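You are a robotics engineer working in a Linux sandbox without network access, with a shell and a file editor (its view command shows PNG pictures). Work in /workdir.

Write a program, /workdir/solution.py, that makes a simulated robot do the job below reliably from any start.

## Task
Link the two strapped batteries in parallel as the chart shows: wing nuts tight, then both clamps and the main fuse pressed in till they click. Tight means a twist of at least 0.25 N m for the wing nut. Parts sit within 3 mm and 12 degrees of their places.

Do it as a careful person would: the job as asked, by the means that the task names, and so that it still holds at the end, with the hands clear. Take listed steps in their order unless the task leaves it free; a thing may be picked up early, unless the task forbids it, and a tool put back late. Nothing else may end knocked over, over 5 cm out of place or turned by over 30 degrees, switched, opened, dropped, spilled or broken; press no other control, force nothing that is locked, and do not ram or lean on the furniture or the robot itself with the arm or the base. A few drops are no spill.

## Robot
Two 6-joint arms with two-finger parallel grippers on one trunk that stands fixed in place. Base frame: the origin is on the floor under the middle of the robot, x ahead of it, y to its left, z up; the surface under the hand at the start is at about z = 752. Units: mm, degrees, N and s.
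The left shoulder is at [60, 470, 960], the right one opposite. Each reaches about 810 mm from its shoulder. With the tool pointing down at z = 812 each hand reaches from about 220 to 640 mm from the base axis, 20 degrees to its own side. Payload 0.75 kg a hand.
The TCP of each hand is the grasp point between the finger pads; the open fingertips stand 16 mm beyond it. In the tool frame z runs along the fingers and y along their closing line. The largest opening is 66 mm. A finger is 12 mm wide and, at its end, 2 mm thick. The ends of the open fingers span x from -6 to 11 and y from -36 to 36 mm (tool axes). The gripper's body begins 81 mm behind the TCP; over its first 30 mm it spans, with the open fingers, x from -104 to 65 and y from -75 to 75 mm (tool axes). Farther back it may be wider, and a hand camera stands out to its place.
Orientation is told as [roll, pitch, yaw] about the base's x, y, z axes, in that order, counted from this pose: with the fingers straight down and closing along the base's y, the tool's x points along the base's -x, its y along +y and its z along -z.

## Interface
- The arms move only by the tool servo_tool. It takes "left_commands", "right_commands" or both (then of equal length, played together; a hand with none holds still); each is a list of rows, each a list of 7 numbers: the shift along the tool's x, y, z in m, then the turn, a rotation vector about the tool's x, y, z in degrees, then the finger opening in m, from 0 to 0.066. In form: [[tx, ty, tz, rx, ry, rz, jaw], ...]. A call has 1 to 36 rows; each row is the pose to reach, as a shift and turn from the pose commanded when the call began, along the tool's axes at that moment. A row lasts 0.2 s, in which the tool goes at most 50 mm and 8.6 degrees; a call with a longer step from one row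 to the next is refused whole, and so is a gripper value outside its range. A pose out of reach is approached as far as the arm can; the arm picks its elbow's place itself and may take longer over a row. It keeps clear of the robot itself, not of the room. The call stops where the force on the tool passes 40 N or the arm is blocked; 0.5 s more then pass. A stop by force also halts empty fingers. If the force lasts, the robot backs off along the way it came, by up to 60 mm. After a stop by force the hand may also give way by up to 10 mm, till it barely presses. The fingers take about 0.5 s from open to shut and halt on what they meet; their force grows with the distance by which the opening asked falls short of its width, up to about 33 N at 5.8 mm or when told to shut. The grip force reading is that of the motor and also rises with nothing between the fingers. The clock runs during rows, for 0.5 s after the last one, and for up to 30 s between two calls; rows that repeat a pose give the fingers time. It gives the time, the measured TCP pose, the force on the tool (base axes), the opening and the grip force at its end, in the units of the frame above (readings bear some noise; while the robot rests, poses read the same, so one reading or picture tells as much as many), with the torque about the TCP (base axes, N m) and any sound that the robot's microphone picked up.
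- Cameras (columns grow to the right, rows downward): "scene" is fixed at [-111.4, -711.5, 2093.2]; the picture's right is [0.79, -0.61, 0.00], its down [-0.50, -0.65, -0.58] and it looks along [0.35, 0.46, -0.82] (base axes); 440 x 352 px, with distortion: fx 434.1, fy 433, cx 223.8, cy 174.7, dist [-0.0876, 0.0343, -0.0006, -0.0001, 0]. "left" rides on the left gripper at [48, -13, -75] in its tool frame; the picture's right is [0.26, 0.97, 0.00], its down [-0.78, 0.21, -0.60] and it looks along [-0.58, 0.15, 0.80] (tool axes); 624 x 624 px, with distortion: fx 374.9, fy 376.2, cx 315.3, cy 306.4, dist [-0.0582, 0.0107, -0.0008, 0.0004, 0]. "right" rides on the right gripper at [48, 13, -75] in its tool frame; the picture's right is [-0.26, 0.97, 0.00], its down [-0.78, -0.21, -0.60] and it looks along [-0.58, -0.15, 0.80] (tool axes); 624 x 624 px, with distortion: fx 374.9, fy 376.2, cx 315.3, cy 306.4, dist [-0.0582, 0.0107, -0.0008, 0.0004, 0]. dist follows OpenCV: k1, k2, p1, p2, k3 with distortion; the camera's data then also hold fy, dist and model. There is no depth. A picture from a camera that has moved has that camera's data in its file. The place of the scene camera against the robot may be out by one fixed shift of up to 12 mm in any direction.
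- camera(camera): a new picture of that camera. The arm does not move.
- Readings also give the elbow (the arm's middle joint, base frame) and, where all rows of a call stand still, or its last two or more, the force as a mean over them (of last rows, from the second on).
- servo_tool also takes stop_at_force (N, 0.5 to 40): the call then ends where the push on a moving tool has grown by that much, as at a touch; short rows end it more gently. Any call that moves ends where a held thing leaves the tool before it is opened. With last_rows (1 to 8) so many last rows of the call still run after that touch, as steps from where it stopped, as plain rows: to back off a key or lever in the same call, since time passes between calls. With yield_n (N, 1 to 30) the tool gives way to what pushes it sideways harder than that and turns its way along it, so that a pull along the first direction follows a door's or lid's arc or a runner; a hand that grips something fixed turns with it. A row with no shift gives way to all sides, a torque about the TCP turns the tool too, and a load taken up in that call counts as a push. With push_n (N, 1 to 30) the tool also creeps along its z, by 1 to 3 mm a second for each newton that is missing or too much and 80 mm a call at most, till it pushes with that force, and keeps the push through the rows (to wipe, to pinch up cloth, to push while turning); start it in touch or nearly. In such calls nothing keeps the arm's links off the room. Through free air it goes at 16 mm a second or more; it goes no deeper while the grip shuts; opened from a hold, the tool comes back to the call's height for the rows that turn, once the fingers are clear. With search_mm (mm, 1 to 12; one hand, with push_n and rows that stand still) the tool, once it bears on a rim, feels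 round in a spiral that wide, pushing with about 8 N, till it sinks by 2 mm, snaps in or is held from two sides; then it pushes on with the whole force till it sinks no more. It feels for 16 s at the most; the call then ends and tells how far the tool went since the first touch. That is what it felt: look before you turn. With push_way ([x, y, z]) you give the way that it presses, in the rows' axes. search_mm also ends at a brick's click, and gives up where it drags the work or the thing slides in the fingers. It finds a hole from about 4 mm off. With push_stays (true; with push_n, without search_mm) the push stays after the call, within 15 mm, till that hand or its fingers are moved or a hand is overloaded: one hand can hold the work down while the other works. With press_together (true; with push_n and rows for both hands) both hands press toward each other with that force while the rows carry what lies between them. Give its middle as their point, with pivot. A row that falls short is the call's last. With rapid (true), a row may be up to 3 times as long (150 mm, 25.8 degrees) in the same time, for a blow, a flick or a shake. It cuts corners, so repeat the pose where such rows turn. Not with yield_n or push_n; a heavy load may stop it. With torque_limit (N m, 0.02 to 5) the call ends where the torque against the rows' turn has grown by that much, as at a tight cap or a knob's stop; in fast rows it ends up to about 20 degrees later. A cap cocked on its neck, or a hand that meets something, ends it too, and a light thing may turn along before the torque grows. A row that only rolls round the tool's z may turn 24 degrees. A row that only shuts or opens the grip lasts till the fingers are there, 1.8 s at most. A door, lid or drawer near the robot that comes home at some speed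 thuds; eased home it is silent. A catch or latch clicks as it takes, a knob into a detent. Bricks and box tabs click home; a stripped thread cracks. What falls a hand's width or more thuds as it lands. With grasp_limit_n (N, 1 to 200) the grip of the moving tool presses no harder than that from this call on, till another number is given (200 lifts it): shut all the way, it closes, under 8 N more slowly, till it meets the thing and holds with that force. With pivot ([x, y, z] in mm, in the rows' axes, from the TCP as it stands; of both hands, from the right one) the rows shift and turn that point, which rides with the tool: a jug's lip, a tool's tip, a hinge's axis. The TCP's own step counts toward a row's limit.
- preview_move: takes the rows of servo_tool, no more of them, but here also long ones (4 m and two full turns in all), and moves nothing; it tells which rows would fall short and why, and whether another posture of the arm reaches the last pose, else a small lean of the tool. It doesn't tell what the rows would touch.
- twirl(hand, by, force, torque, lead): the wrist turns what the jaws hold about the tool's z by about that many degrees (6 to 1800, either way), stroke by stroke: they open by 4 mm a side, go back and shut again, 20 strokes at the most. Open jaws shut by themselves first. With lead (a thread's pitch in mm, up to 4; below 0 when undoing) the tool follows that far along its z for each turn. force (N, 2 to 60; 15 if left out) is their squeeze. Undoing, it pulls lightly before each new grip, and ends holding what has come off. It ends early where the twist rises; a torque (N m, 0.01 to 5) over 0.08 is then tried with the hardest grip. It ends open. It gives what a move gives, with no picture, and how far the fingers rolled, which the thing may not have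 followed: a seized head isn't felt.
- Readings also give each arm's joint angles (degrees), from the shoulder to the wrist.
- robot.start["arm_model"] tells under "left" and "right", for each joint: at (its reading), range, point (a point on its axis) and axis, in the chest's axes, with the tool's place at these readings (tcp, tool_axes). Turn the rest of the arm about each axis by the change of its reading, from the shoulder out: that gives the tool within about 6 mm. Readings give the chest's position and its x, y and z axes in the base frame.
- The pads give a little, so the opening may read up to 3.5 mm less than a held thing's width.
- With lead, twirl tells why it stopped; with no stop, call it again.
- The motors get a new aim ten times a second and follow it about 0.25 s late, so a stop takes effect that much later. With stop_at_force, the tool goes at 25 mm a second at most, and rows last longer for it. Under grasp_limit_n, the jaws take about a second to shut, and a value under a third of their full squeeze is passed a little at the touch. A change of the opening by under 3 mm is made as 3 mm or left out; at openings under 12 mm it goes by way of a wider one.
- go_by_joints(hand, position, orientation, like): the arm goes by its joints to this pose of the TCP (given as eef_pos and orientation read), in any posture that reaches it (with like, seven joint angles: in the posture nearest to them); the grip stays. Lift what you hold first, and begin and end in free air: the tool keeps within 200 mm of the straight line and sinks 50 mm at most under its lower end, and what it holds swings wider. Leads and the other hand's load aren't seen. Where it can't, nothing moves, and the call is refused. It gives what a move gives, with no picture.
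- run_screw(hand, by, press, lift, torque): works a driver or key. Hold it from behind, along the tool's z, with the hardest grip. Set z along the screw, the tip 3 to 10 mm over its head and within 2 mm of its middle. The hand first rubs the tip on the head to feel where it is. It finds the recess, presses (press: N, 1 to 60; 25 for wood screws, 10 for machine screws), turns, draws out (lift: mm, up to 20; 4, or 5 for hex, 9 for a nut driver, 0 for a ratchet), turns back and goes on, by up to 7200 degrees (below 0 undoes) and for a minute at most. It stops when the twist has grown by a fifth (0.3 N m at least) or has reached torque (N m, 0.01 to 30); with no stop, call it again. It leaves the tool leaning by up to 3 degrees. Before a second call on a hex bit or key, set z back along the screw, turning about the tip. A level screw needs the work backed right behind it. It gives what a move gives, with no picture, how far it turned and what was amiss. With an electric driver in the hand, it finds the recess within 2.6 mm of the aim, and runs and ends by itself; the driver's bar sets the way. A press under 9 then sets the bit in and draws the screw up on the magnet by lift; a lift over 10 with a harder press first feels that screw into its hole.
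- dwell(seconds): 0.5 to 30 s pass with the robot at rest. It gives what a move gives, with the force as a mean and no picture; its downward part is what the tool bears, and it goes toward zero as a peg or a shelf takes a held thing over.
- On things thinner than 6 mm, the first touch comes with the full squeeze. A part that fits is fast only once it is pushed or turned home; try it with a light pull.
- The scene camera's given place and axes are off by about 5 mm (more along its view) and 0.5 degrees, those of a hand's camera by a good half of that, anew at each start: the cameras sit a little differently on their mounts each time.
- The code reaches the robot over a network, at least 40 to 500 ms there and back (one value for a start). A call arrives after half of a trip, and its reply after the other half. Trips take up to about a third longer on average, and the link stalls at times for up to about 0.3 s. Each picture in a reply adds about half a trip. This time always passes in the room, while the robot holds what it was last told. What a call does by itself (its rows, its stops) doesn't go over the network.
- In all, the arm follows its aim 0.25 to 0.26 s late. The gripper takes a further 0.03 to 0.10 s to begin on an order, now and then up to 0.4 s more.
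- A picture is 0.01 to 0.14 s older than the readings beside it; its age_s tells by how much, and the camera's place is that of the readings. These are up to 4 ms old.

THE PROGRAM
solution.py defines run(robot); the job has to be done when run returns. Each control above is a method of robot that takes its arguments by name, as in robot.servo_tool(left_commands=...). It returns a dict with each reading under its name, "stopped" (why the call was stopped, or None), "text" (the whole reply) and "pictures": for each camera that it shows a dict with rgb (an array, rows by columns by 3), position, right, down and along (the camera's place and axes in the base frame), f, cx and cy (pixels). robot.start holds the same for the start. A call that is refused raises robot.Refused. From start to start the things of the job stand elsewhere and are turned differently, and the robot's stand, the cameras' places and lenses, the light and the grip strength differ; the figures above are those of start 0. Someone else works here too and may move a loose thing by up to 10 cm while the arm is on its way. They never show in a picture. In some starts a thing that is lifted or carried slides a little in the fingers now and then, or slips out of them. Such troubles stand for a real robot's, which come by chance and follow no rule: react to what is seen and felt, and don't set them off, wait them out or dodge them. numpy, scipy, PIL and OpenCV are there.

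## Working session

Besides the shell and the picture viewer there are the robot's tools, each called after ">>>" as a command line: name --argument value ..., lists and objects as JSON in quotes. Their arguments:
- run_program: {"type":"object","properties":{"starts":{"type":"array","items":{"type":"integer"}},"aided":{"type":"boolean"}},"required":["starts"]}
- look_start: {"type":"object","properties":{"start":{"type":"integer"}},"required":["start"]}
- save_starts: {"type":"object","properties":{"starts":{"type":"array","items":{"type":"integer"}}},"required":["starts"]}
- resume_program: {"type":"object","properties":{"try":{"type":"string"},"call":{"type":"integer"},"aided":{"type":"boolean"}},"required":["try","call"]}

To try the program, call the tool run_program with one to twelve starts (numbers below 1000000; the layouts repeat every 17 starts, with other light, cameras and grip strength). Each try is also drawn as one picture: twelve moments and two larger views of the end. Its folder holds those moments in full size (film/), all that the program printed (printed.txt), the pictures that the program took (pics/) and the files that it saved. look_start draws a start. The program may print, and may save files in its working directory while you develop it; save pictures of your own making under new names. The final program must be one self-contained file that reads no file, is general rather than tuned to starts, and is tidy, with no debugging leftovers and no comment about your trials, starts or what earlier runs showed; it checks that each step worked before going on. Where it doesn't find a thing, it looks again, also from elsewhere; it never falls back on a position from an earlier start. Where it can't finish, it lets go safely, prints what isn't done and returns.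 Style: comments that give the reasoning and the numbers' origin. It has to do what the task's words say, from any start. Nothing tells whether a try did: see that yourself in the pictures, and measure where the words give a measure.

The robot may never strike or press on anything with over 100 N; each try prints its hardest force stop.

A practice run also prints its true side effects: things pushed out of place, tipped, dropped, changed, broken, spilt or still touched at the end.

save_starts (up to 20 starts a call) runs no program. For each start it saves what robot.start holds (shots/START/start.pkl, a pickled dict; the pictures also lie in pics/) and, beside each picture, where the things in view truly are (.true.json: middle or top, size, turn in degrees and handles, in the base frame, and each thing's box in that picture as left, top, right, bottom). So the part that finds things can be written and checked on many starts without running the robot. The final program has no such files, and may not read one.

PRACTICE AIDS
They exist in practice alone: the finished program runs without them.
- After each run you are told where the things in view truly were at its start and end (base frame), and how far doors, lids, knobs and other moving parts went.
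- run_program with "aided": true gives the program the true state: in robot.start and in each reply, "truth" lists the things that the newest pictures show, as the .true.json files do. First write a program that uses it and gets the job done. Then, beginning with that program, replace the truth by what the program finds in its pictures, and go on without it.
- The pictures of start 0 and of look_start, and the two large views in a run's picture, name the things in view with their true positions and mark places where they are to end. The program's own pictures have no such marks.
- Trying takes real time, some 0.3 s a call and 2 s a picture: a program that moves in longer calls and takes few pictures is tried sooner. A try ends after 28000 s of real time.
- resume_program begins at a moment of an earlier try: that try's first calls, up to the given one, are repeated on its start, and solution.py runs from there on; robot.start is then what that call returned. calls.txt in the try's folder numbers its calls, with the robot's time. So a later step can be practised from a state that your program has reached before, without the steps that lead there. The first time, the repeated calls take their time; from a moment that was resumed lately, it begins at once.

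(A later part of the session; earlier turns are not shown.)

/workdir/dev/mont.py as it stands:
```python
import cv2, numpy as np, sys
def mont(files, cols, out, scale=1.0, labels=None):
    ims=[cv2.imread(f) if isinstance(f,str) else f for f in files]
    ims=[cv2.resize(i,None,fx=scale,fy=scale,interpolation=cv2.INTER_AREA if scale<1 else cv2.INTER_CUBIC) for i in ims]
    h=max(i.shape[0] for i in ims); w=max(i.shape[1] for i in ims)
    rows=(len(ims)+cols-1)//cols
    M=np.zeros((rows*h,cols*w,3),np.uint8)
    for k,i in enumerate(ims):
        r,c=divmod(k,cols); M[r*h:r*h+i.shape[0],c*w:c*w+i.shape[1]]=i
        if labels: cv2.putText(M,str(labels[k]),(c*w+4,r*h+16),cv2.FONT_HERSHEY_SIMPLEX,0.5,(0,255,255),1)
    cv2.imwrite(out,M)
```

```bash
cd /workdir; cat src/p7_links.py src/p9_job.py
```

```text
# ------------------------------------------------------------------ the links
# A link is stiff: its rings lie as far apart as the studs, and each lug points 28 degrees off the line
# between them. No arm reaches both batteries' far studs, so each arm fits the ring on its own side.

LUG_SPLAY = 28.0
LINK_SWING = -8.6           # the free ring comes down 30 mm beside its stud, short of the post
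LINK_HEIGHT = 150.0         # of the TCP over the washers: the free end hangs up to 100 mm lower


def stud(arm, end):
    """A stud on this arm's side, in the batteries' frame; end is -1 for + (near) and 1 for - (far)."""
    return np.array([end * STUD_X, arm.side * TERMINAL_Y, 0.0])


class Links(Bench):
    def ring_tip(self, arm, goal, hold):
        """How far to tip a ring over its stud, with the strain then. A tipped hand reaches farther, and
        the hole still passes the stud up to 20 degrees."""
        def strain(tip):
            return self.strain(arm, shifted(goal, Z * 14) @ pose(rotation=turn(-Y * tip)) @ hold) + (tip / 15) ** 2
        return min((strain(tip), tip) for tip in (0, 5, 10, 15))

    def lug_hold(self, arm, found, goal):
        """The hold on a lug that suits both where it lies and where it goes."""
        def hold(tilt, lean):
            # Close to the ring, which then levers little, but 4 mm clear of the neck: that is wider than
            # the barrel and would be pinched at a corner.
            tool = low_hold(0 * X, 0, tilt, lean)
            tool = shifted(tool, X * (23 - at(tool, (FINGER_TIP_X[1], 0, FINGER_TIP_Z))[0]))
            return Hold(tool, self.strain(arm, found @ tool) + self.ring_tip(arm, goal, tool)[0]
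                        + (lean / 15) ** 2 + (tilt / 100) ** 2)
        if angle_between(found[:3, 0], goal[:3, 0]) > 85:       # the link's other end
            return Hold(hold(3, 0).tool, np.inf)
        return easiest(hold(tilt, lean) for tilt in range(3, 53, 4) for lean in (0, -5, 5, -10, 10))

    def ring_goal(self, arm, end, swing):
        """A lug on this arm's stud, with the link turned about that stud by an angle."""
        splay = LUG_SPLAY * arm.side * end
        return upright(at(self.bank, stud(arm, end)), heading(-self.bank[:3, 1] * arm.side) + splay + swing)

    def first_ring(self, arm, lug, end):
        goal = self.ring_goal(arm, end, LINK_SWING)
        held = self.fetch(arm, lug, lambda found: self.lug_hold(arm, found, goal))
        self.move(arm, self.raised(arm, arm.aim, LINK_HEIGHT), speed=25)
        held = self.still_held(arm, lug, self.look(arm), held)
        if self.ring_tip(arm, goal, inv(held))[0] > AWKWARD:
            raise Trouble(f"the {lug.name} swung round in the fingers")
        over = self.within_reach(arm, shifted(goal, Z * 75) @ inv(held))
        self.move(arm, self.raised(arm, over, LINK_HEIGHT), speed=25)
        held = self.still_held(arm, lug, self.look(arm), held)
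        over = self.within_reach(arm, shifted(goal, Z * 75) @ inv(held))
        self.move(arm, over, speed=15)
        self.thread_ring(arm, lug, held, goal, stud(arm, end))
        self.park(arm)

    def find_ring(self, arm, lug, end):
        """Looks for the lug on this arm's side of a link whose other ring is on its stud. The lug then
        lies on a circle round that stud. Gives its pose, or None."""
        goal, pivot = self.ring_goal(arm, end, 0), at(self.bank, stud(arm, end) * [1, -1, 1])
        for swing in (LINK_SWING / 2, -20, 8):
            middle = turned_about(goal, pivot, Z * swing)
            hold = self.lug_hold(arm, turned_about(goal, pivot, Z * LINK_SWING), goal).tool
            self.travel(arm, self.within_reach(arm, backed_off(middle @ hold, 75)), 66)
            view, best = self.look(arm), None
            # A cable that was bent on the way shortens the link and turns the lug.
            for bend in (0, 12, 24):
                bent = middle @ upright(X * bend, bend * arm.side * end)
                fit = view.find(lug.shape, [turned_about(bent, pivot, Z * more) for more in np.arange(-10, 10.1, 2)],
                                spread(3, 3, 2, 3, 3, 5), 2)
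                best = fit if best is None or fit.share * np.sqrt(fit.count) > best.share * np.sqrt(best.count) else best
                if best.share > 0.65:
                    break
            note("second", swing, best.share, best.count, change_to(middle, best.pose))
            if best.share > 0.5 and best.count > 30:
                return levelled(best.pose)
        return None

    def on_stud(self, arm, found, end):
        return found is not None and norm((found[:3, 3] - at(self.bank, stud(arm, end))) / [5, 5, 9]) < 1

    def other_ring(self, arm, lug, end):
        """Sees to it that the ring on this arm's side is on its stud, once the link's other one is."""
        goal = self.ring_goal(arm, end, 0)
        for _ in range(3):
            found = self.find_ring(arm, lug, end)
            if found is None:
                break
            if self.on_stud(arm, found, end):
                return self.park(arm)
            hold = self.lug_hold(arm, found, goal).tool
            self.travel(arm, self.within_reach(arm, backed_off(found @ hold, 60)), lug.width + lug.play)
            held = self.take(arm, lug, found, hold)
            if held is not None:
                self.thread_ring(arm, lug, held, goal, stud(arm, end))
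                return self.park(arm)
        raise Trouble(f"the free {lug.name} was not picked up")

    def fit_link(self, first, second, colour, end):
        lug, begun = LUGS[colour], False
        for arm in (first, second):
            if self.retry and not begun:
                begun = self.on_stud(arm, self.find_ring(arm, lug, end), end)
                self.park(arm)
        if not begun:
            self.first_ring(first, lug, end)
        # Lifting the second ring may lever the first one off, so that is looked at once more.
        for arm in (second, first):
            self.other_ring(arm, lug, end)

    def thread_ring(self, arm, lug, held, goal, place):
        """Lowers a held ring over a stud. The hole has 0.6 mm of play, about what the arm can aim for, so
        the ring is rubbed round on the stud's top under a light press until the camera sees it sink."""
        def tool(height, aside=0 * Z):
            return pose(target + Z * height + aside, goal[:3, :3] @ turn(-Y * tip)) @ inv(held)
        target, tip = goal[:3, 3], self.ring_tip(arm, goal, inv(held))[1]
        self.move(arm, self.within_reach(arm, tool(STUD_HEIGHT + 9)), speed=12)
        for attempt in range(8):
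            view = self.look(arm)
            held = self.still_held(arm, lug, view, held)
            target = at(self.near(view, place), place)
            off = at(view.tool @ held, 0 * Z) - target
            note("ring", off, turn_of(view.tool[:3, :3] @ held[:3, :3] @ goal[:3, :3].T), arm.joints, stretch(arm.hand, arm.tool))
            if off[2] < STUD_HEIGHT - 2 and norm(off[:2]) < 2.5:
                break
            if self.ring_tip(arm, goal, inv(held))[0] > AWKWARD:
                raise Trouble(f"the {lug.name} swung round in the fingers")
            self.move(arm, tool(STUD_HEIGHT + 4), speed=6)
            arm.settle(tool(STUD_HEIGHT + 4), held[:3, 3])
            low = STUD_HEIGHT - 4.5 - min(attempt, 4)
            # Across its reach the arm is so soft that a stuck ring needs a much wider lead.
            oval = turn(Z * bearing(arm, target)) * [1.5 + 0.3 * attempt, 1.5 + 1.5 * min(attempt, 3), 0]
            rubs = [tool(low, oval @ way(angle)) for angle in range(0, 361, 60)]
            arm.go(tool(low + 1), *rubs, tool(low - 1), speed=4, free=False)
        else:
            raise Trouble(f"the {lug.name} would not go over its stud")
        arm.go(tool(1.0 + 0.45 * tip), speed=5, free=False)
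        self.let_go(arm, height=30)
        fit = self.look(arm).find(lug.shape, [pose(target + Z * height, goal[:3, :3]) for height in (0, 4)],
                                  spread(1.5, 1.5, 2, 4, 4, 4))
        note("ring left", fit.share, fit.count, fit.pose[:3, 3] - target)
        if fit.share < 0.4 or norm((fit.pose[:3, 3] - target) / [4, 4, 8]) > 1:
            raise Trouble(f"the {lug.name} did not stay on its stud")


# ------------------------------------------------------------------ the clamps, the fuse, the whole job

CLAMP_GRIP, CLAMP_PAD = Z * 17.0, np.array([4.0, 0.0, 10.0])
FUSE_PAD = np.array([4.0, 0.0, 11.0])
FUSE_HOME = pose(Z * (CLIP_FLOOR + FUSE_RADIUS), turn(Z * 90))      # in the holder's frame
PUSHES = (16, 23, 30, 30)                                           # N; the task gives up to 30 for push fits


class Job(Nuts):
    done = 0

    def snap_in(self, arm, part, held, goal, locate, rim, rest):
        """Lowers a held part onto its seat and presses harder and harder till it is heard to snap in."""
        snaps = self.rig.snaps
        for _ in range(2):
            held, goal = self.lower_onto(arm, part, held, goal, locate, rim, rest)
            along = arm.straight_down()
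            for force in PUSHES:
                if self.rig.snaps == snaps:
                    arm.press(force, along)
                    note("press", force, along, arm.force, arm.tool[:3, 3], arm.opening)
            arm.ease(along)
            if self.rig.snaps > snaps:
                return goal
        raise Trouble(f"the {part.name} did not click")

    def seated(self, arm, part, goal):
        """Whether the camera sees a part at its seat."""
        fit = self.look(arm).find(part.shape, [goal], spread(2, 2, 2, 3, 3, 6))
        note("seated", part.name, fit.share, change_to(goal, fit.pose))
        return fit.share > 0.45 and norm((fit.pose[:3, 3] - goal[:3, 3]) / [6, 6, 5]) < 1

    def fit_clamp(self, arm, colour, end):
        """Presses a clamp on while still holding it: its cable is twisted and would cock a loose one."""
        clamp, place = CLAMPS[colour], np.array([end * POST_X, arm.side * TERMINAL_Y, 0.0])
        yaw = 90 * arm.side                                         # the short cable leaves toward its own side
        goal = upright(at(self.bank, place), yaw)

        def choose(found):
            def hold(yaw, tilt):
                tool = aimed(CLAMP_GRIP, yaw, tilt, 0, CLAMP_PAD)
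                strain = self.strain(arm, found @ tool) + self.strain(arm, shifted(goal, Z * 25) @ tool)
                return Hold(tool, strain + (tilt / 60) ** 2 + ((yaw - 180) / 60) ** 2)
            return easiest(hold(yaw, tilt) for yaw in range(150, 211, 15) for tilt in range(0, 50, 3))
        held = self.fetch(arm, clamp, choose)
        over = self.within_reach(arm, shifted(goal, Z * 45) @ inv(held))
        self.move(arm, self.within_reach(arm, shifted(arm.aim, Z * (over[2, 3] - arm.aim[2, 3]))), over, speed=20)
        goal = self.snap_in(arm, clamp, held, goal, lambda view: upright(at(self.near(view, place), place), yaw),
                            POST_HEIGHT, 9)
        self.let_go(arm, height=25)
        if not self.seated(arm, clamp, shifted(goal, Z * 3)):
            raise Trouble(f"the {clamp.name} did not stay on its post")
        self.occupy(place, CAP_RADIUS, CAP_HEIGHT)
        self.park(arm)

    def fuse_hold(self, arm, found, goal, leans=(0,)):
        """The hold across the fuse's middle. Being round, it may be laid down with the hand leaning."""
        def hold(yaw, tilt):
            tool = aimed(0 * Z, yaw, tilt, 0, FUSE_PAD)
            laid = min(self.strain(arm, goal @ pose(Z * 15, turn(Z * end) @ turn(X * lean)) @ tool) + (lean / 60) ** 2
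                       for end in (0, 180) for lean in leans)
            return Hold(tool, self.strain(arm, found @ tool) + laid + (tilt / 80) ** 2)
        return easiest(hold(yaw, tilt) for yaw in (0, 180) for tilt in range(0, 46, 5))

    def fuse_goal(self, arm, held, goal, leans=(0,)):
        """The turn of the fuse, end for end and about its axis, at which the arm lays it most easily."""
        options = [(lean, goal @ pose(0 * Z, turn(Z * end) @ turn(X * lean))) for end in (0, 180) for lean in leans]
        return min(options, key=lambda one: self.strain(arm, shifted(one[1], Z * 15) @ inv(held)) + (one[0] / 60) ** 2)[1]

    def pass_fuse(self):
        """The fuse lies out of the right arm's reach, so the left one lays it on the flat of a battery."""
        arm = self.left
        spot = self.bank @ upright((-92, -48 * np.sign(self.bank[1, 3]), FUSE_RADIUS - 2), 90)
        held = self.fetch(arm, FUSE, lambda found: self.fuse_hold(arm, found, spot))
        spot = self.fuse_goal(arm, held, spot)
        self.set_down(arm, FUSE, held, spot)
        self.park(arm)
        return spot

    def find_holder(self, arm):
        for found in self.sightings(arm, HOLDER, lambda found: Hold(None, 0), (EASY, EASY)):
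            self.travel(arm, self.within_reach(arm, aimed(at(found, Z * 90), bearing(arm, found[:3, 3]), 25)))
            found = self.find_again(arm, HOLDER, found)
            if found is not None:
                return found
        raise Trouble("the fuse holder was not found")

    def fit_fuse(self):
        arm, leans = self.right, range(-40, 41, 5)
        holder = self.find_holder(arm)
        self.park(arm)
        spot = self.pass_fuse()
        held = self.pick(arm, FUSE, spot, lambda found: self.fuse_hold(arm, found, holder @ FUSE_HOME, leans))
        if held is None:
            raise Trouble("the fuse was not picked up from the battery")
        seat = inv(holder) @ self.fuse_goal(arm, held, holder @ FUSE_HOME, leans)
        note("seat", turn_of(seat[:3, :3] @ FUSE_HOME[:3, :3].T))

        def locate(view):
            fit = view.find(HOLDER.shape, [holder], spread(2.5, 2.5, 2.5, 0.5, 0.5, 1.5))
            note("holder", fit.share, fit.count, change_to(holder, fit.pose))
            return (fit.pose if fit.share > 0.4 else holder) @ seat
        self.travel(arm, self.within_reach(arm, shifted(holder @ seat, Z * 50) @ inv(held)), speed=25)
        goal = self.snap_in(arm, FUSE, held, holder @ seat, locate, 13, 4.5)
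        self.let_go(arm, 7, 30)
        if not self.seated(arm, FUSE, goal):
            raise Trouble("the fuse did not stay in its clips")
        self.park(arm)

    def clear(self):
        """Frees both hands and takes them out of the way."""
        for arm in (self.left, self.right):
            if arm in self.sources or norm(change_to(arm.tool, self.park_pose(arm))) > 40:
                try:
                    self.put_back(arm)
                    self.park(arm)
                except Trouble as trouble:
                    print(f"The {arm.hand} hand is not clear: {trouble}.")

    def do(self):
        left, right = self.left, self.right
        steps = [("finding the batteries", self.calibrate),
                 ("the red link", self.fit_link, right, left, RED, -1),
                 ("the black link", self.fit_link, left, right, DARK, 1),
                 ("the nut on the right - stud", self.fit_nut, right, 1),
                 ("the nut on the right + stud", self.fit_nut, right, -1),
                 ("the nut on the left - stud", self.fit_nut, left, 1),
                 ("the nut on the left + stud", self.fit_nut, left, -1),
                 ("the red clamp", self.fit_clamp, right, RED, -1),
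                 ("the black clamp", self.fit_clamp, left, DARK, 1),
                 ("the fuse", self.fit_fuse)]
        while self.done < len(steps):
            name, step, *arguments = steps[self.done]
            for attempt in range(4):
                self.retry = attempt > 0
                try:
                    note("==", name)
                    step(*arguments)
                    break
                except Trouble as trouble:
                    print(f"Trouble with {name}: {trouble}.")
                    self.clear()
            else:
                print("Not done: " + "; ".join(step[0] for step in steps[self.done:]) + ".")
                return
            self.done += 1
        print("All done.")


def run(robot):
    Job(robot).do()
```

```bash
cd /workdir; cat src/p8_nuts.py; cat dev/harness.py dev/use.sh dev/s.sh dev/layouts.py dev/ed.py dev/build.py
```

```text
# ------------------------------------------------------------------ the wing nuts
# A nut rests 11 mm over the washer on the stud's tip and seats 6.5 turns (8 mm) lower. From there its
# twist grows by 0.024 N m a degree, so the 0.25 N m that are asked take 11 degrees.
# Angles of the wings and of the hand count clockwise, the way that tightens, from the shoulder's direction.

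NUT_REST, NUT_SEAT = 11.0, 2.8
NUT_GRIP, NUT_PAD = Z * 19.5, np.array([3.5, 0.0, 10.0])        # the pads cover the wings' ends
NUT_JAW = NUT.width + NUT.play
FORK_JAW, FORK_ENTRY, FORK_ROLL = 26.0, 150.0, 103.0            # half a turn and 26 degrees of play
STROKE_JAW, STROKE_TILT, STROKE_CORNER = 36.0, 45.0, np.array([-2.0, 0.0, FINGER_TIP_Z])
STROKE_VIEW = (1, -24, 18, 40)                                  # as stroke_pose takes it
WRENCH_TILT = 55.0


def rolled(tool, angle):
    return tool @ upright(0 * Z, angle)


def wing_angle(arm, nut, least):
    return (bearing(arm, nut[:3, 3]) - heading(nut[:3, 0]) - least) % 180 + least


class Nuts(Links):
    def nut_hold(self, arm, found, place):
        """The hold on a nut's wing tips that suits both where it lies and the stud."""
        over = at(self.bank, place + Z * 17) + NUT_GRIP

        def hold(yaw, tilt):
            tool = aimed(NUT_GRIP, yaw, tilt, 0, NUT_PAD)
            poses = [found @ tool] + [aimed(over, bearing(arm, over) + swing, tilt, 0, NUT_PAD) for swing in (15, -15)]
            return Hold(tool, sum(self.strain(arm, one) for one in poses) + (tilt / 100) ** 2)
        return easiest(hold(yaw, tilt) for yaw in (90, -90) for tilt in range(0, 58, 3))

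    def any_hold(self, arm, found):
        """The easiest hold on an upright nut, by its wing tips or across its hub."""
        tools = [aimed(NUT_GRIP, yaw, tilt, 0, NUT_PAD) for yaw in (90, -90) for tilt in range(-30, 51, 10)]
        tools += [aimed(Z * 7, yaw, tilt, 0, PAD) for yaw in (0, 180) for tilt in range(-10, 31, 10)]
        return easiest(Hold(tool, self.strain(arm, found @ tool) + (1 + tool[2, 2]) / 3) for tool in tools)

    def fallen_hold(self, arm, found):
        """The hold on a fallen nut's wing tips. One that leans far over from the wings' side is best: the
        hand can then swing to the other side and so stand the nut up."""
        def hold(yaw, tilt):
            tool = inv(FALLEN) @ low_hold(-15 * Y, yaw, tilt)
            return Hold(tool, self.strain(arm, found @ tool) + (tool[2, 2] > -0.3) * EASY + (tilt / 150) ** 2)
        return easiest(hold(yaw, tilt) for yaw in (90, -90) for tilt in range(-42, 55, 6))

    def free_spots(self, arm):
        """Places on the table that the latest pictures show bare, with room for the open fingers."""
        spots = np.array([(x, y * arm.side, self.table) for x in range(300, 521, 44) for y in range(200, 561, 40)])
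        return [spot for spot in spots[self.on_table(arm, spots)]
                if any(view.plain(spot, 50) for view in self.table_views[arm])]

    def lay_out_nut(self, arm, place):
        """Takes a nut that can't go to the stud as it lies, and sets it down better."""
        held = self.try_fetch(arm, NUT, lambda found: self.any_hold(arm, found), (AWKWARD,))
        if held is None:
            held = self.fetch(arm, FALLEN_NUT, lambda found: self.fallen_hold(arm, found))
        # Let go at a slant of up to 24 degrees, a nut falls onto its base; it would topple from 44 on.
        rests = [(pose(Z * HUB_RADIUS * np.sin(np.radians(slant)), turn(X * slant)), slant / 40) for slant in (0, 12, 24)]
        options = [(self.strain(arm, upright(spot, yaw) @ rest @ inv(held)) + cost, upright(spot, yaw), rest)
                   for spot in self.free_spots(arm) for yaw in range(0, 360, 30) for rest, cost in rests + [(FALLEN, 4)]]
        options = sorted(options, key=lambda one: one[0])[:40]
        if not options or options[0][0] > AWKWARD:
            raise Trouble("there is no room to set a wing nut down")
        _, spot, rest = min(options, key=lambda one: one[0] + (
            self.fallen_hold(arm, one[1] @ FALLEN) if one[2] is FALLEN else self.nut_hold(arm, one[1], place)).strain)
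        note("lay out", spot[:3, 3], heading(spot[:3, 0]), turn_of(rest[:3, :3]), len(options))
        self.set_down(arm, NUT, held, spot @ rest)

    def fetch_nut(self, arm, place):
        for _ in range(4):
            held = self.try_fetch(arm, NUT, lambda found: self.nut_hold(arm, found, place), (EASY,))
            if held is not None:
                return held
            self.lay_out_nut(arm, place)
        raise Trouble("no wing nut was picked up")

    def start_nut(self, arm, place):
        """Fetches a nut, feels it onto a stud and gives it the first turn under a light press."""
        held = self.fetch_nut(arm, place)
        # The hand starts 15 degrees short of facing outward, to end as far beyond it.
        yaw = bearing(arm, at(self.bank, place)) + 15 + 90 * np.sign(held[1, 0])
        goal = upright(at(self.bank, place), yaw)
        self.travel(arm, self.within_reach(arm, shifted(goal, Z * 50) @ inv(held)), speed=25)
        held, _ = self.lower_onto(arm, NUT, held, goal, lambda view: upright(at(self.near(view, place), place), yaw),
                                  STUD_HEIGHT, NUT_REST + 1.2)
        note("engage from a", wing_angle(arm, arm.tool @ held, 0))
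        pressed, centre = shifted(arm.tool, -Z * 2), at(arm.tool, held[:3, 3])
        arm.go(*[turned_about(pressed, centre, -Z * angle) for angle in range(0, 31, 5)], free=False)
        arm.ease()
        nut = levelled(arm.tool @ held)
        self.let_go(arm, NUT.play, 20)
        return nut

    def see_nut(self, arm, nut, doubt=1.0):
        """The pose of a nut on a stud, turned any way and near where it last was."""
        view = self.look(arm)
        guesses = [upright(nut[:3, 3], yaw) for yaw in range(0, 180, 15)]
        fit = view.find(NUT.shape, guesses, spread(doubt, doubt, doubt, 1, 1, 5), 1)
        note("." if fit.share > 0.6 and doubt == 1 else "nut", round(fit.share, 2), int(fit.count), fit.pose[:3, 3] - nut[:3, 3], "h", at(inv(self.bank), fit.pose[:3, 3])[2], "a", wing_angle(arm, fit.pose, 0), "true", truth_a(arm, fit.pose))
        if fit.share < 0.4:
            raise Trouble("a wing nut is no longer on its stud")
        return levelled(fit.pose)

    # -------------------------------------------------------------- near studs

    def fork_down(self, arm, nut):
        """Runs a nut down and tightens it with the wrist's roll: the half-open fingers stand between the
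        wings like a fork, and open to roll back. Their tips keep 5 mm over the lug's barrel."""
        def fork(height):
            tip = np.r_[nut[:2, 3], self.bank[2, 3] + height]
            options = (aimed(tip, bearing(arm, tip), tilt, 0, Z * FINGER_TIP_Z) for tilt in range(0, 31, 2))
            return next(tool for tool in options if stretch(arm.hand, tool) < EASY_STRETCH - 5)
        self.move(arm, fork(48), jaw=NUT_JAW, speed=20)
        nut = self.see_nut(arm, nut, 2.0)
        self.move(arm, fork(48), fork(18), speed=8)
        arm.settle(fork(18), Z * FINGER_TIP_Z)
        note("fork", change_to(fork(18), arm.tool))
        base = arm.last
        start = wing_angle(arm, nut, FORK_ENTRY - FORK_ROLL) - FORK_ENTRY
        arm.roll(base, 0, start, NUT_JAW)
        tight = False
        for stroke in range(18):
            arm.grip(FORK_JAW)
            if arm.roll(base, start, FORK_ROLL, FORK_JAW, torque_limit=0.35):
                # A jolt can end a fast roll too. A slow one, to twice the twist that is asked, makes sure.
                note("stopped", stroke, arm.joints, arm.torque, arm.opening)
                arm.roll(arm.last, 0, -35, FORK_JAW)
                tight = "torque" in (arm.roll(arm.last, 0, 75, FORK_JAW, 5, torque_limit=0.5) or "")
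                note("tight", tight, arm.joints, arm.torque, arm.force, arm.opening)
                arm.roll(arm.last, 0, -15, FORK_JAW)
                break
            arm.grip(NUT_JAW)
            start = -FORK_ROLL
            arm.roll(base, FORK_ROLL, start, NUT_JAW)
        arm.grip(NUT_JAW)
        self.rise(arm, 30)
        return tight

    # -------------------------------------------------------------- far studs
    # They are only reached with the hand tilted far out, where it can't roll round the stud. There the
    # left finger pokes a wing outward and the right one sweeps the next across, a quarter turn each.

    def stroke_pose(self, arm, nut, finger, out, left, up):
        """The tool with the outer corner of one finger (1 left, -1 right) at a place beside the nut.
        Sideways it swings about the shoulder, so that only the first joint moves."""
        centre = nut[:3, 3]
        yaw, distance = bearing(arm, centre), norm((centre - shoulder(arm.hand))[:2])
        tool = aimed(centre + way(yaw) * out + Z * up, yaw, STROKE_TILT, 0, STROKE_CORNER)
        return turned_about(tool, shoulder(arm.hand), Z * np.degrees((left - finger * STROKE_JAW / 2) / (distance + out)))

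    def stroke(self, arm, nut, last, close):
        """Plays the stroke that suits the wings' angle. Gives its name."""
        # In a quick sideways move the soft first joint trails by this much.
        lag = 17 * (norm((nut[:3, 3] - shoulder(arm.hand))[:2]) / 660) ** 2
        angle = wing_angle(arm, nut, 48)
        if angle < 143:
            name, entry = "poke", (1, -20, 11.5, 17)
            path = (1, -13, 11.5, 13), (1, -3, 11.5, 13), (1, 14, 9 - 0.55 * lag, 13)
        else:
            name, entry = "sweep", (-1, 12 if angle < 190 else -9, -24, 15)
            path = ((-1, entry[1], -11, 15), (-1, -13, lag - 1, 15), (-1, -13, lag + 8, 15), (-1, -12, lag + 8, 15),
                    (-1, -4, 12 + 0.6 * lag, 15), (-1, -19, 12, 17), (1, -21, 11.5, 17), (1, -20, 11.5, 17))
        if last in (name, None) or angle > 190:
            entry = self.stroke_pose(arm, nut, *entry)
            above = self.within_reach(arm, shifted(entry, Z * 22))
            self.rise(arm, above[2, 3] - arm.tool[2, 3])
            self.move(arm, above, entry, jaw=STROKE_JAW, speed=12)
        # The arm is stiff outward: a poke that meets a seated nut has to stop at the touch.
        options = {"free": False, "stop_at_force": 22} if name == "poke" and close else {"free": name == "sweep"}
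        arm.go(*[self.stroke_pose(arm, nut, *point) for point in path], speed=9, **options)
        return name

    def wrench_pose(self, arm, nut, angle, limits):
        """The tool across the wings, turned by an angle: by a swing as far as the reach allows, then by
        a roll, which turns the line of the fingers by 0.8 of itself."""
        swing = np.clip(angle, *limits)
        yaw = bearing(arm, nut[:3, 3]) - swing
        tool = rolled(aimed(0 * Z, yaw, WRENCH_TILT), (angle - swing) / 0.8)
        return shifted(tool, at(nut, NUT_GRIP) + 5 * way(yaw) - at(tool, NUT_PAD))

    def wrench(self, arm, nut):
        """Shuts the fingers on the wings and swings the hand on. With the wings at 88 to 165 degrees to the
        hand, friction on their ends or the squeeze on their faces gives 0.5 N m or more. Beyond a swing of
        27 degrees a finger would stand on the lug's barrel. Gives whether the fingers had the wings."""
        def fits(swing):
            tool = self.wrench_pose(arm, nut, swing, (-90, 90))
            return stretch(arm.hand, tool) < 590 and self.gap(tool) > 4
        limits = [sense * next((swing for swing in range(15, 27, 2) if not fits(sense * (swing + 2))), 27)
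                  for sense in (-1, 1)]
        least, most = limits[0] - 16, limits[1] + 32
        angle = wing_angle(arm, nut, least + 82)
        start = np.clip(np.clip(angle - 120, limits[0], limits[1] - 20), angle - 160, angle - 92)
        start = np.clip(start, least, most)
        end = min(start + np.clip(angle - start - 75, 10, 30), most)
        note("wrench", limits, "a", angle, "from", start, "to", end)
        entry = self.wrench_pose(arm, nut, start, limits)
        above = self.within_reach(arm, shifted(entry, Z * 25))
        self.rise(arm, above[2, 3] - arm.tool[2, 3])
        self.move(arm, above, jaw=NUT_JAW + 4, speed=20)
        self.move(arm, entry, speed=8)
        arm.settle(entry, NUT_PAD, 1.5, 2)
        arm.grip(0)
        gripped = arm.opening > 12
        note("shut", arm.opening, change_to(entry, arm.tool), arm.force, arm.torque)
        arm.go(*[self.wrench_pose(arm, nut, step, limits) for step in np.linspace(start, end, 8)], spin=4, free=False)
        note("swung", arm.opening, change_to(arm.aim, arm.tool), arm.force, arm.torque)
        arm.grip(NUT_JAW - 2)
        self.rise(arm, 25)
        self.move(arm, self.stroke_pose(arm, nut, *STROKE_VIEW), speed=20)
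        return gripped

    def stroke_down(self, arm, nut):
        """Runs a nut down stroke by stroke, and wrenches it where a stroke falls short. It is tight when
        it stops a stroke again after 14 more degrees, or when two wrenches in a row slip on it."""
        def turned():
            nonlocal nut
            before, nut = nut, self.see_nut(arm, nut)
            return (heading(before[:3, 0]) - heading(nut[:3, 0]) + 35) % 180 - 35
        self.move(arm, self.stroke_pose(arm, nut, *STROKE_VIEW), speed=15)
        nut = self.see_nut(arm, nut, 2.0)
        last, total, wrenched, slips = None, 0, 0, 0
        for _ in range(55):
            last = self.stroke(arm, nut, last, self.retry or total > 1700)
            gain = turned()
            total += gain
            note(last if gain < 9 else '.', last, gain, total, wing_angle(arm, nut, 0))
            if gain > 8:
                wrenched, slips = 0, 0
            elif wrenched > 14 or slips > 1:
                return True
            else:
                gripped, gain = self.wrench(arm, nut), turned()
                note("gain", gain)
                last, wrenched, slips = None, wrenched + gain, slips + 1 if gripped and gain < 6 else 0
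        return False

    def nut_on(self, arm, place):
        """The pose of the nut on a stud, at any height of its thread, or None."""
        self.travel(arm, self.viewing(arm, at(self.bank, place + Z * 12), 50), 66)
        view = self.look(arm)
        guesses = [upright(at(self.bank, place + Z * height), yaw) for height in (4, 10) for yaw in range(0, 180, 15)]
        fit = view.find(NUT.shape, guesses, spread(1.5, 1.5, 2.5, 1, 1, 5), 1)
        height = at(inv(self.near(view, place)), fit.pose[:3, 3])[2]
        note("nut on", fit.share, fit.count, height, wing_angle(arm, fit.pose, 0), truth_a(arm, fit.pose))
        return (levelled(fit.pose), height) if fit.share > 0.5 else (None, None)

    def fit_nut(self, arm, end):
        place = stud(arm, end)
        nut = self.nut_on(arm, place)[0] if self.retry else None
        if nut is None:
            nut = self.start_nut(arm, place)
        tight = self.stroke_down(arm, nut) if end > 0 else self.fork_down(arm, nut)
        self.rise(arm, 15)
        nut, height = self.nut_on(arm, place)
        if not tight or nut is None or height > (NUT_REST + NUT_SEAT) / 2:
            raise Trouble("the wing nut did not run down tight")
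        self.occupy(place, WING_TIP, NUT_SEAT + WING_TOP)
        self.park(arm)
import builtins,time,traceback,copyreg,io
from lib import *
import lib
class Proxy:
    def __init__(s,robot,n):
        s.strict=False;s._r=robot;s.n=n;s.start=robot.start;s.Refused=robot.Refused;s.log=[];s.job=None;s.truth=robot.start.get('truth');s.rec('start',None,robot.start)
    def rec(s,name,args,rep):
        r={k:v for k,v in rep.items() if k!='pictures'}
        r['pictures']={c:{k:v for k,v in p.items() if k!='rgb'} for c,p in rep.get('pictures',{}).items()}
        for c,p in rep.get('pictures',{}).items(): cv2.imwrite(f'im_{s.n:03d}_{c}.png',p['rgb'][...,::-1])
        s.log.append((s.n,name,args,r));s.truth=rep.get('truth') or s.truth
        with open('log2.pkl','ab') as f: pickle.dump(s.log[-1],f)
    def save(s):
        if s.job is None: return
        class Pk(pickle.Pickler):
            def persistent_id(p,o):
                if o is s: return 'robot'
                if isinstance(o,Picture) or (isinstance(o,np.ndarray) and o.size>50000): return 'none'
        with open('states.pkl','ab') as f:
            b=io.BytesIO();Pk(b).dump(s.job);pickle.dump((s.n,b.getvalue()),f)
    def __getattr__(s,name):
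        def f(**a):
            s.save()
            try: rep=getattr(s._r,name)(**a)
            except s.Refused as e: print('REFUSED',name,e);raise
            s.n+=1;s.rec(name,a,rep)
            extra=[l for l in rep['text'].split('\n') if not l.startswith(('left_','right_','time','chest','left joints','right joints','taken','stops so far'))]
            if extra: print('  <',name,' | '.join(extra))
            if s.strict and name=='servo_tool' and (rep.get('stopped') and not ('stop_at_force' in a or 'torque_limit' in a or 'search_mm' in a) or 'out of reach' in rep['text']): raise RuntimeError('strict')
            return rep
        return f
    def things(s,name): return [t for t in s.truth if t['name']==name]
def records(path):
    with open(path,'rb') as f:
        while True:
            try: yield pickle.load(f)
            except EOFError: return
def loadstate(run,call,robot=None):
    class Up(pickle.Unpickler):
        def persistent_load(p,i): return robot if i=='robot' else None
    return Up(io.BytesIO([b for n,b in records(run+'/states.pkl') if n==call][-1])).load()
def launch(robot,main,run=None,call=0):
    out=open('out.txt','w');P=builtins.print;t0=time.time()
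    r=Proxy(robot,call)
    def pr(*a,**k): P(f'[{r.n} t{r.job.rig.reply["time"] if r.job else 0:.0f}]',*a,file=out,flush=True)
    builtins.print=pr
    try:
        r.job=loadstate('/workdir/runs/'+run,call,r) if run else Job(r)
        r.job.__class__=Job
        main(r.job,r)
    except Exception: P(traceback.format_exc(),file=out,flush=True);P('EXCEPTION')
    finally: r.save();pr('real',round(time.time()-t0));builtins.print=P
def views(run,calls=None):
    """rebuild Views of a run from its saved states"""
    run=sorted(glob.glob(f'/workdir/runs/{run}*'))[0];St=dict(records(run+'/states.pkl'))
    class Up(pickle.Unpickler):
        def persistent_load(p,i): return None
    for n,name,a,r in records(run+'/log2.pkl'):
        if name=='camera' and a['camera']!='scene' and (calls is None or n in calls):
            job=Up(io.BytesIO(St[n-1])).load();h=a['camera'];arm=getattr(job.rig,h)
            v=View({**r['pictures'][h],'rgb':cv2.imread(f'{run}/im_{n:03d}_{h}.png')[...,::-1]},job.rig.calibration,h,arm.joints,arm.opening)
            v.n=n;v.job=job;v.truth=r.get('truth');v.opening=arm.opening;yield v
#!/bin/bash
# use.sh EXP [RUN CALL]
R=None; [ -n "$2" ] && R="'$(basename $(ls -d /workdir/runs/$2*))'"
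cat > /workdir/solution.py <<F
import sys; sys.path.insert(0,'/workdir/dev')
from harness import *
$(cat /workdir/dev/$1.py)
def run(robot): launch(robot,main,$R,${3:-0})
F
#!/bin/bash
# short summary of runs
for R in /workdir/runs/${1}*; do echo "## $(basename $R) $(tail -1 $R/out.txt)"; grep -i 'trouble\|Not done\|All done\|Error\|REFUSED\|not taken\|thud\|left the tool\|blocked\|out of reach\|passed its limit\|not clear\|crack' $R/out.txt | cut -c1-${2:-150} | head -${3:-12}; done
from lib import *
BANKS=pickle.load(open('/workdir/dev/banks.pkl','rb'))
def things(s):
    out=[]
    for f in glob.glob(f'/workdir/shots/{s}/pics/*.true.json'):
        t=json.load(open(f));t=t if isinstance(t,list) else t.get('things',t)
        for x in t:
            if not any(x['name']==y['name'] and norm(np.array(x['centre'])-y['centre'])<5 for y in out): out.append(x)
    return out
def fake(s):
    st=pickle.load(open(f'/workdir/shots/{s}/start.pkl','rb'))
    class R: start=st
    j=Job(R);j.rig.calibration.state[24:28]=BANKS[s];return j
if __name__=='__main__':
  for s in range(17):
    T=things(s);b=BANKS[s]
    def f(n): return ' '.join('(%d,%d,%d)'%(t['centre'][0],t['centre'][1],t.get('yaw',0)) for t in T if t['name']==n)
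    print(s,'B(%d,%d)'%tuple(b[:2]),'RL',f('red ring lug'),'BL',f('black ring lug'),'N',f('wing nut'),'RC',f('red push-on clamp'),'BC',f('black push-on clamp'),'F',f('main fuse'))
  print({t['name'] for s in range(17) for t in things(s)})
def sub(f,a,b,n=1):
    p='/workdir/src/'+f;s=open(p).read();assert s.count(a)>=1,(f,a);open(p,'w').write(s.replace(a,b) if n==0 else s.replace(a,b,n))
def cut(f,a,b,new):
    p='/workdir/src/'+f;s=open(p).read();i=s.index(a);j=s.index(b,i) if b else len(s);open(p,'w').write(s[:i]+new+s[j:])
import re,glob,os
s=''.join(open(f).read() for f in sorted(glob.glob('/workdir/src/p[0-9]*.py'),key=lambda f:int(os.path.basename(f)[1:].split('_')[0])))
s=re.sub(r'^ *note\(.*\n','',s,flags=re.M)
compile(s,'solution','exec')
open('/workdir/solution.py','w').write(s)
print(len(s.splitlines()),'lines; long:',[i+1 for i,l in enumerate(s.splitlines()) if len(l)>120])
```

```bash
cd /workdir; cat dev/lib.py; cat dev/all.py; ls runs | tail -12; cat dev/t13.py; cd dev; python layouts.py
```

```text
import sys,pickle,glob,json,os
sys.path.insert(0,'/workdir/dev')
for _f in sorted(glob.glob('/workdir/src/p[0-9]*.py'),key=lambda f:int(os.path.basename(f)[1:].split('_')[0])): exec(compile(open(_f).read(),_f,'exec'))
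from mont import mont
np.set_printoptions(linewidth=200,suppress=True,precision=2)
CAM=dict(f=374.9,fy=376.2,cx=315.3,cy=306.4,dist=[-0.0582,0.0107,-0.0008,0.0004,0])
def mkpic(bgr): return Picture({**CAM,'rgb':bgr[...,::-1]})
def draw(pic,items,centre=None,half=80,scale=3,gamma=.75):
    im=(255*(pic.rgb[...,::-1]/255.)**gamma).astype(np.uint8)
    if centre is None: c=np.array([312,312]);half=312
    else: c=np.round(centre).astype(int)
    o=c-half;M=np.array([[scale,0,-o[0]*scale],[0,scale,-o[1]*scale]],float);n=int(2*half*scale)
    im=cv2.warpAffine(im,M,(n,n),flags=cv2.INTER_CUBIC if scale>1 else cv2.INTER_AREA)
    for sh,fr in items:
        _,_,px,nm,kd=pic.outline(sh,fr)
        if not len(px): continue
        off,w=pic.edges(px,nm,kd,2)
        for p,a,b in zip(px,off,w): cv2.circle(im,tuple(np.round((p-o)*scale*16).astype(int)),16 if scale>1.5 else 8,(0,255,0) if abs(a)<1 and b>.2 else (255,0,255),-1,cv2.LINE_AA,4)
    return cv2.rotate(im,cv2.ROTATE_180)
def fit_geometry(build,g0,views,prior,reaches=(8,5,3,2,2),gs=None,verbose=True):
    """views: list of [pic, frame(shape->cam)]; prior: per-view 6 sigmas; fits dict g and frames"""
    keys=list(g0);g=np.array([g0[k] for k in keys],float);G0=g.copy();F0=[v[1].copy() for v in views];n=len(g)
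    gs=np.array([(gs or {}).get(k,5.) for k in keys])
    for reach in reaches:
        sh=build(dict(zip(keys,g)));alt=[]
        for k in range(n):
            for e in(1e-3,-1e-3):
                s2=build(dict(zip(keys,g+e*np.eye(n)[k])))
                if len(s2.samples(np.ones(3)*99)[0])==len(sh.samples(np.ones(3)*99)[0]): break
            alt.append((s2,e))
        rows=[]
        for pic,fr in views:
            idx,P,px,nm,kd=pic.outline(sh,fr)
            if len(idx)==0: rows.append((np.zeros((0,n)),np.zeros((0,6)),np.zeros(0),np.zeros(0)));continue
            off,w=pic.edges(px,nm,kd,reach);eye=inv(fr)[:3,3]
            Jg=np.array([((pic.pixels(at(fr,s2.samples(eye)[0][idx]))-px)*nm).sum(1)/e for s2,e in alt]).T.reshape(len(idx),n);Jg[abs(Jg)>50]=0
            Jv=np.array([((pic.pixels(at(nudged(fr,1e-3*d),P))-px)*nm).sum(1)/1e-3 for d in np.eye(6)]).T
            rows.append((Jg,Jv,off,w))
        dx=np.zeros(n+6*len(views))
        for it in range(6):
            H=np.zeros((len(dx),)*2);b=np.zeros(len(dx));H[:n,:n]=np.diag(gs**-2.);b[:n]=(G0-g)/gs**2;rs=[]
            for i,(Jg,Jv,off,w) in enumerate(rows):
                ix=np.r_[:n,n+6*i:n+6*i+6];J=np.c_[Jg,Jv];r=off-J@dx[ix];ww=w/(1+(r/(reach/4 if it else reach))**2)/.7**2;rs+=list(r[w>.3])
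                H[np.ix_(ix,ix)]+=J.T@(J*ww[:,None]);b[ix]+=J.T@(ww*off)
                W=prior(i,views[i][1]) if callable(prior) else np.diag(np.array(prior,float)**-2)
                H[np.ix_(ix[n:],ix[n:])]+=W;b[ix[n:]]+=W@change_to(views[i][1],F0[i])
            dx=np.linalg.solve(H,b)
        g+=dx[:n]
        for i,v in enumerate(views): v[1]=nudged(v[1],dx[n+6*i:n+6*i+6])
    sd=np.sqrt(np.diag(inv(H)))[:n]
    if verbose: print('med|r|',np.median(np.abs(rs)).round(2),' '.join(f'{k}={a:.2f}({s:.2f})' for k,a,s in zip(keys,g,sd)))
    return dict(zip(keys,g))
def loadlog(run):
    """list of dict(k,hand,bgr,read,data,tool,mount)"""
    from base0 import rpy
    L=pickle.load(open(run+'/log.pkl','rb'));V=[]
    for k,(n,a,r) in enumerate(L):
        if 'left_eef_pos' in r: last=r
        for h in HANDS:
            if h in r.get('pictures',{}):
                c=r['pictures'][h];tool=pose(last[h+'_eef_pos'],rpy(*last[h+'_orientation']))
                cam=pose(c['position'],Rotation.from_matrix(np.array([c['right'],c['down'],c['along']]).T).as_matrix())
                V.append(dict(k=k,hand=h,file=f'{run}/im_{k:03d}_{h}.png',read=last,data=c,tool=tool,cam=cam,mount=inv(tool)@cam,jaw=last[h+'_gripper_width'],truth=r.get('truth')))
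    return V
def note(*a): a[0]=="." or print(*[np.round(x,2) if isinstance(x,(float,np.floating)) else x for x in a])
np.set_printoptions(legacy='1.25')
Job=[globals()[n] for n in('Job','Nuts','Links','Bench') if n in globals()][0]
def truth_a(arm,p):
    r=arm.rig.robot
    try:
        t=min(r.things('wing nut'),key=lambda t:norm(np.array(t['centre'])-p[:3,3]));return round((bearing(arm,p[:3,3])-t['yaw'])%180),t['centre'][2],t['tilt']
    except Exception: return None
def main(job,r): job.do()
042_start0
043_start0
044_start0
045_start0
046_start11
046_start14
046_start15
046_start2
047_start11
047_start15
047_start3
047_start8
from harness import *
ims=[]
for v in views('047_start8',{4,16,116}):
    c=Calibration(v.calibration.given_mounts);v.screens=[]
    for m in([1.4,1.6,-2.2],[-1.1,5.3,5.7]):
        c.state[6:9]=m;g=inv(c.mount('left'))
        f=v.refine(v.fingers,g,g,spread(.5,.5,.5,.5,.5,.5),3)
        print(v.n,m,round(f.share,2),round(f.count))
        ims.append(draw(v,[(v.fingers,f.pose)],(290,330),230,1.0))
mont(ims,4,'view/a.png',.8)
0 B(418,73) RL (266,-259,-95) (331,-409,141) BL (315,541,-69) (296,379,55) N (365,-215,-33) (363,-319,14) (411,356,-22) (363,401,5) RC (630,-429,174) BC (607,566,5) F (583,501,-3)
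1 B(471,22) RL (307,-295,-101) (355,-451,135) BL (295,517,-57) (308,354,67) N (542,-240,10) (416,-371,12) (437,287,-30) (450,444,-19) RC (644,-511,-173) BC  F (636,436,1)
2 B(453,-74) RL (364,-407,-104) (404,-566,132) BL (324,412,-53) (350,251,71) N (431,-415,30) (289,-345,38) (482,190,-2) (409,189,-13) RC (634,-577,-180) BC (620,457,-8) F (568,318,-5)
3 B(473,-78) RL (303,-359,-119) (299,-522,116) BL (354,440,-64) (349,277,60) N (435,-404,-18) (482,-343,18) (402,182,-1) (317,214,18) RC (674,-619,-176) BC (648,418,3) F (608,357,4)
4 B(508,59) RL (371,-254,-123) (357,-417,113) BL (352,489,-61) (354,325,63) N (472,-232,-17) (533,-205,19) (462,331,15) (433,444,-8) RC (708,-445,-174) BC (702,568,5) F (626,444,3)
5 B(424,63) RL (274,-265,-111) (293,-427,125) BL (296,502,-71) (272,341,53) N (396,-261,7) (449,-179,-19) (343,395,19) (381,432,0) RC (601,-466,-178) BC (583,578,1) F (584,501,-2)
6 B(423,71) RL (298,-217,-125) (277,-379,111) BL (313,536,-81) (260,381,43) N (478,-213,28) (377,-204,51) (352,398,-22) (495,429,25) RC (653,-460,173) BC (585,598,-8) F (575,496,11)
7 B(419,71) RL (271,-277,-107) (302,-438,129) BL (258,510,-53) (282,349,71) N (353,-237,-18) (341,-288,-15) (340,327,-13) (486,455,15) RC (620,-440,178) BC (621,562,1) F (566,501,3)
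8 B(462,119) RL (321,-178,-128) (294,-339,108) BL (321,599,-68) (305,437,56) N (492,-154,-34) (350,-274,39) (392,384,-20) (455,451,27) RC (652,-398,-178) BC (643,611,6) F (626,544,-6)
9 B(414,68) RL (283,-250,-123) (269,-413,113) BL (273,515,-67) (260,352,57) N (346,-251,5) (464,-189,-18) (371,344,14) (419,396,-8) RC (607,-436,-176) BC (597,587,-3) F (560,477,4)
10 B(456,108) RL (366,-228,-102) (410,-386,134) BL (319,562,-49) (354,402,75) N (310,-131,24) (518,-154,48) (453,360,18) (426,440,-4) RC (666,-359,-172) BC (623,625,3) F (553,397,15)
11 B(468,-83) RL (316,-365,-113) (331,-527,123) BL (391,412,-86) (326,262,39) N (436,-362,-28) (532,-468,22) (290,196,-27) (348,169,45) RC (676,-544,174) BC (619,450,6) F (608,349,1)
12 B(470,22) RL (298,-245,-109) (324,-406,127) BL (324,440,-58) (336,277,66) N (529,-317,6) (490,-239,-19) (433,329,26) (533,439,-20) RC (677,-481,-175) BC (616,487,-2) F (564,285,5)
13 B(472,19) RL (296,-269,-120) (291,-432,116) BL (362,480,-77) (321,322,47) N (524,-259,31) (547,-357,3) (390,362,-6) (466,295,-19) RC (646,-478,-179) BC (651,551,0) F (656,441,5)
14 B(465,101) RL (332,-189,-106) (366,-349,130) BL (311,579,-52) (340,418,72) N (389,-151,22) (450,-172,13) (480,425,22) RC (686,-364,174) BC (606,629,-6) F 
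15 B(522,71) RL (384,-225,-115) (393,-388,121) BL (349,504,-43) (403,350,81) N (491,-220,-6) (481,-293,47) (603,326,10) (480,374,47) RC (723,-402,-174) BC  F (654,485,-31)
16 B(402,-21) RL (290,-340,-120) (284,-503,115) BL (337,461,-77) (294,304,47) N (379,-304,-31) (295,-418,30) (428,278,-14) (397,334,-5) RC (621,-500,180) BC  F (588,402,28)
{'black ring lug', 'red ring lug', 'black link', 'wing nut', 'red push-on clamp', 'black feed', 'main fuse', 'fuse rest', 'black push-on clamp', 'red link'}
```

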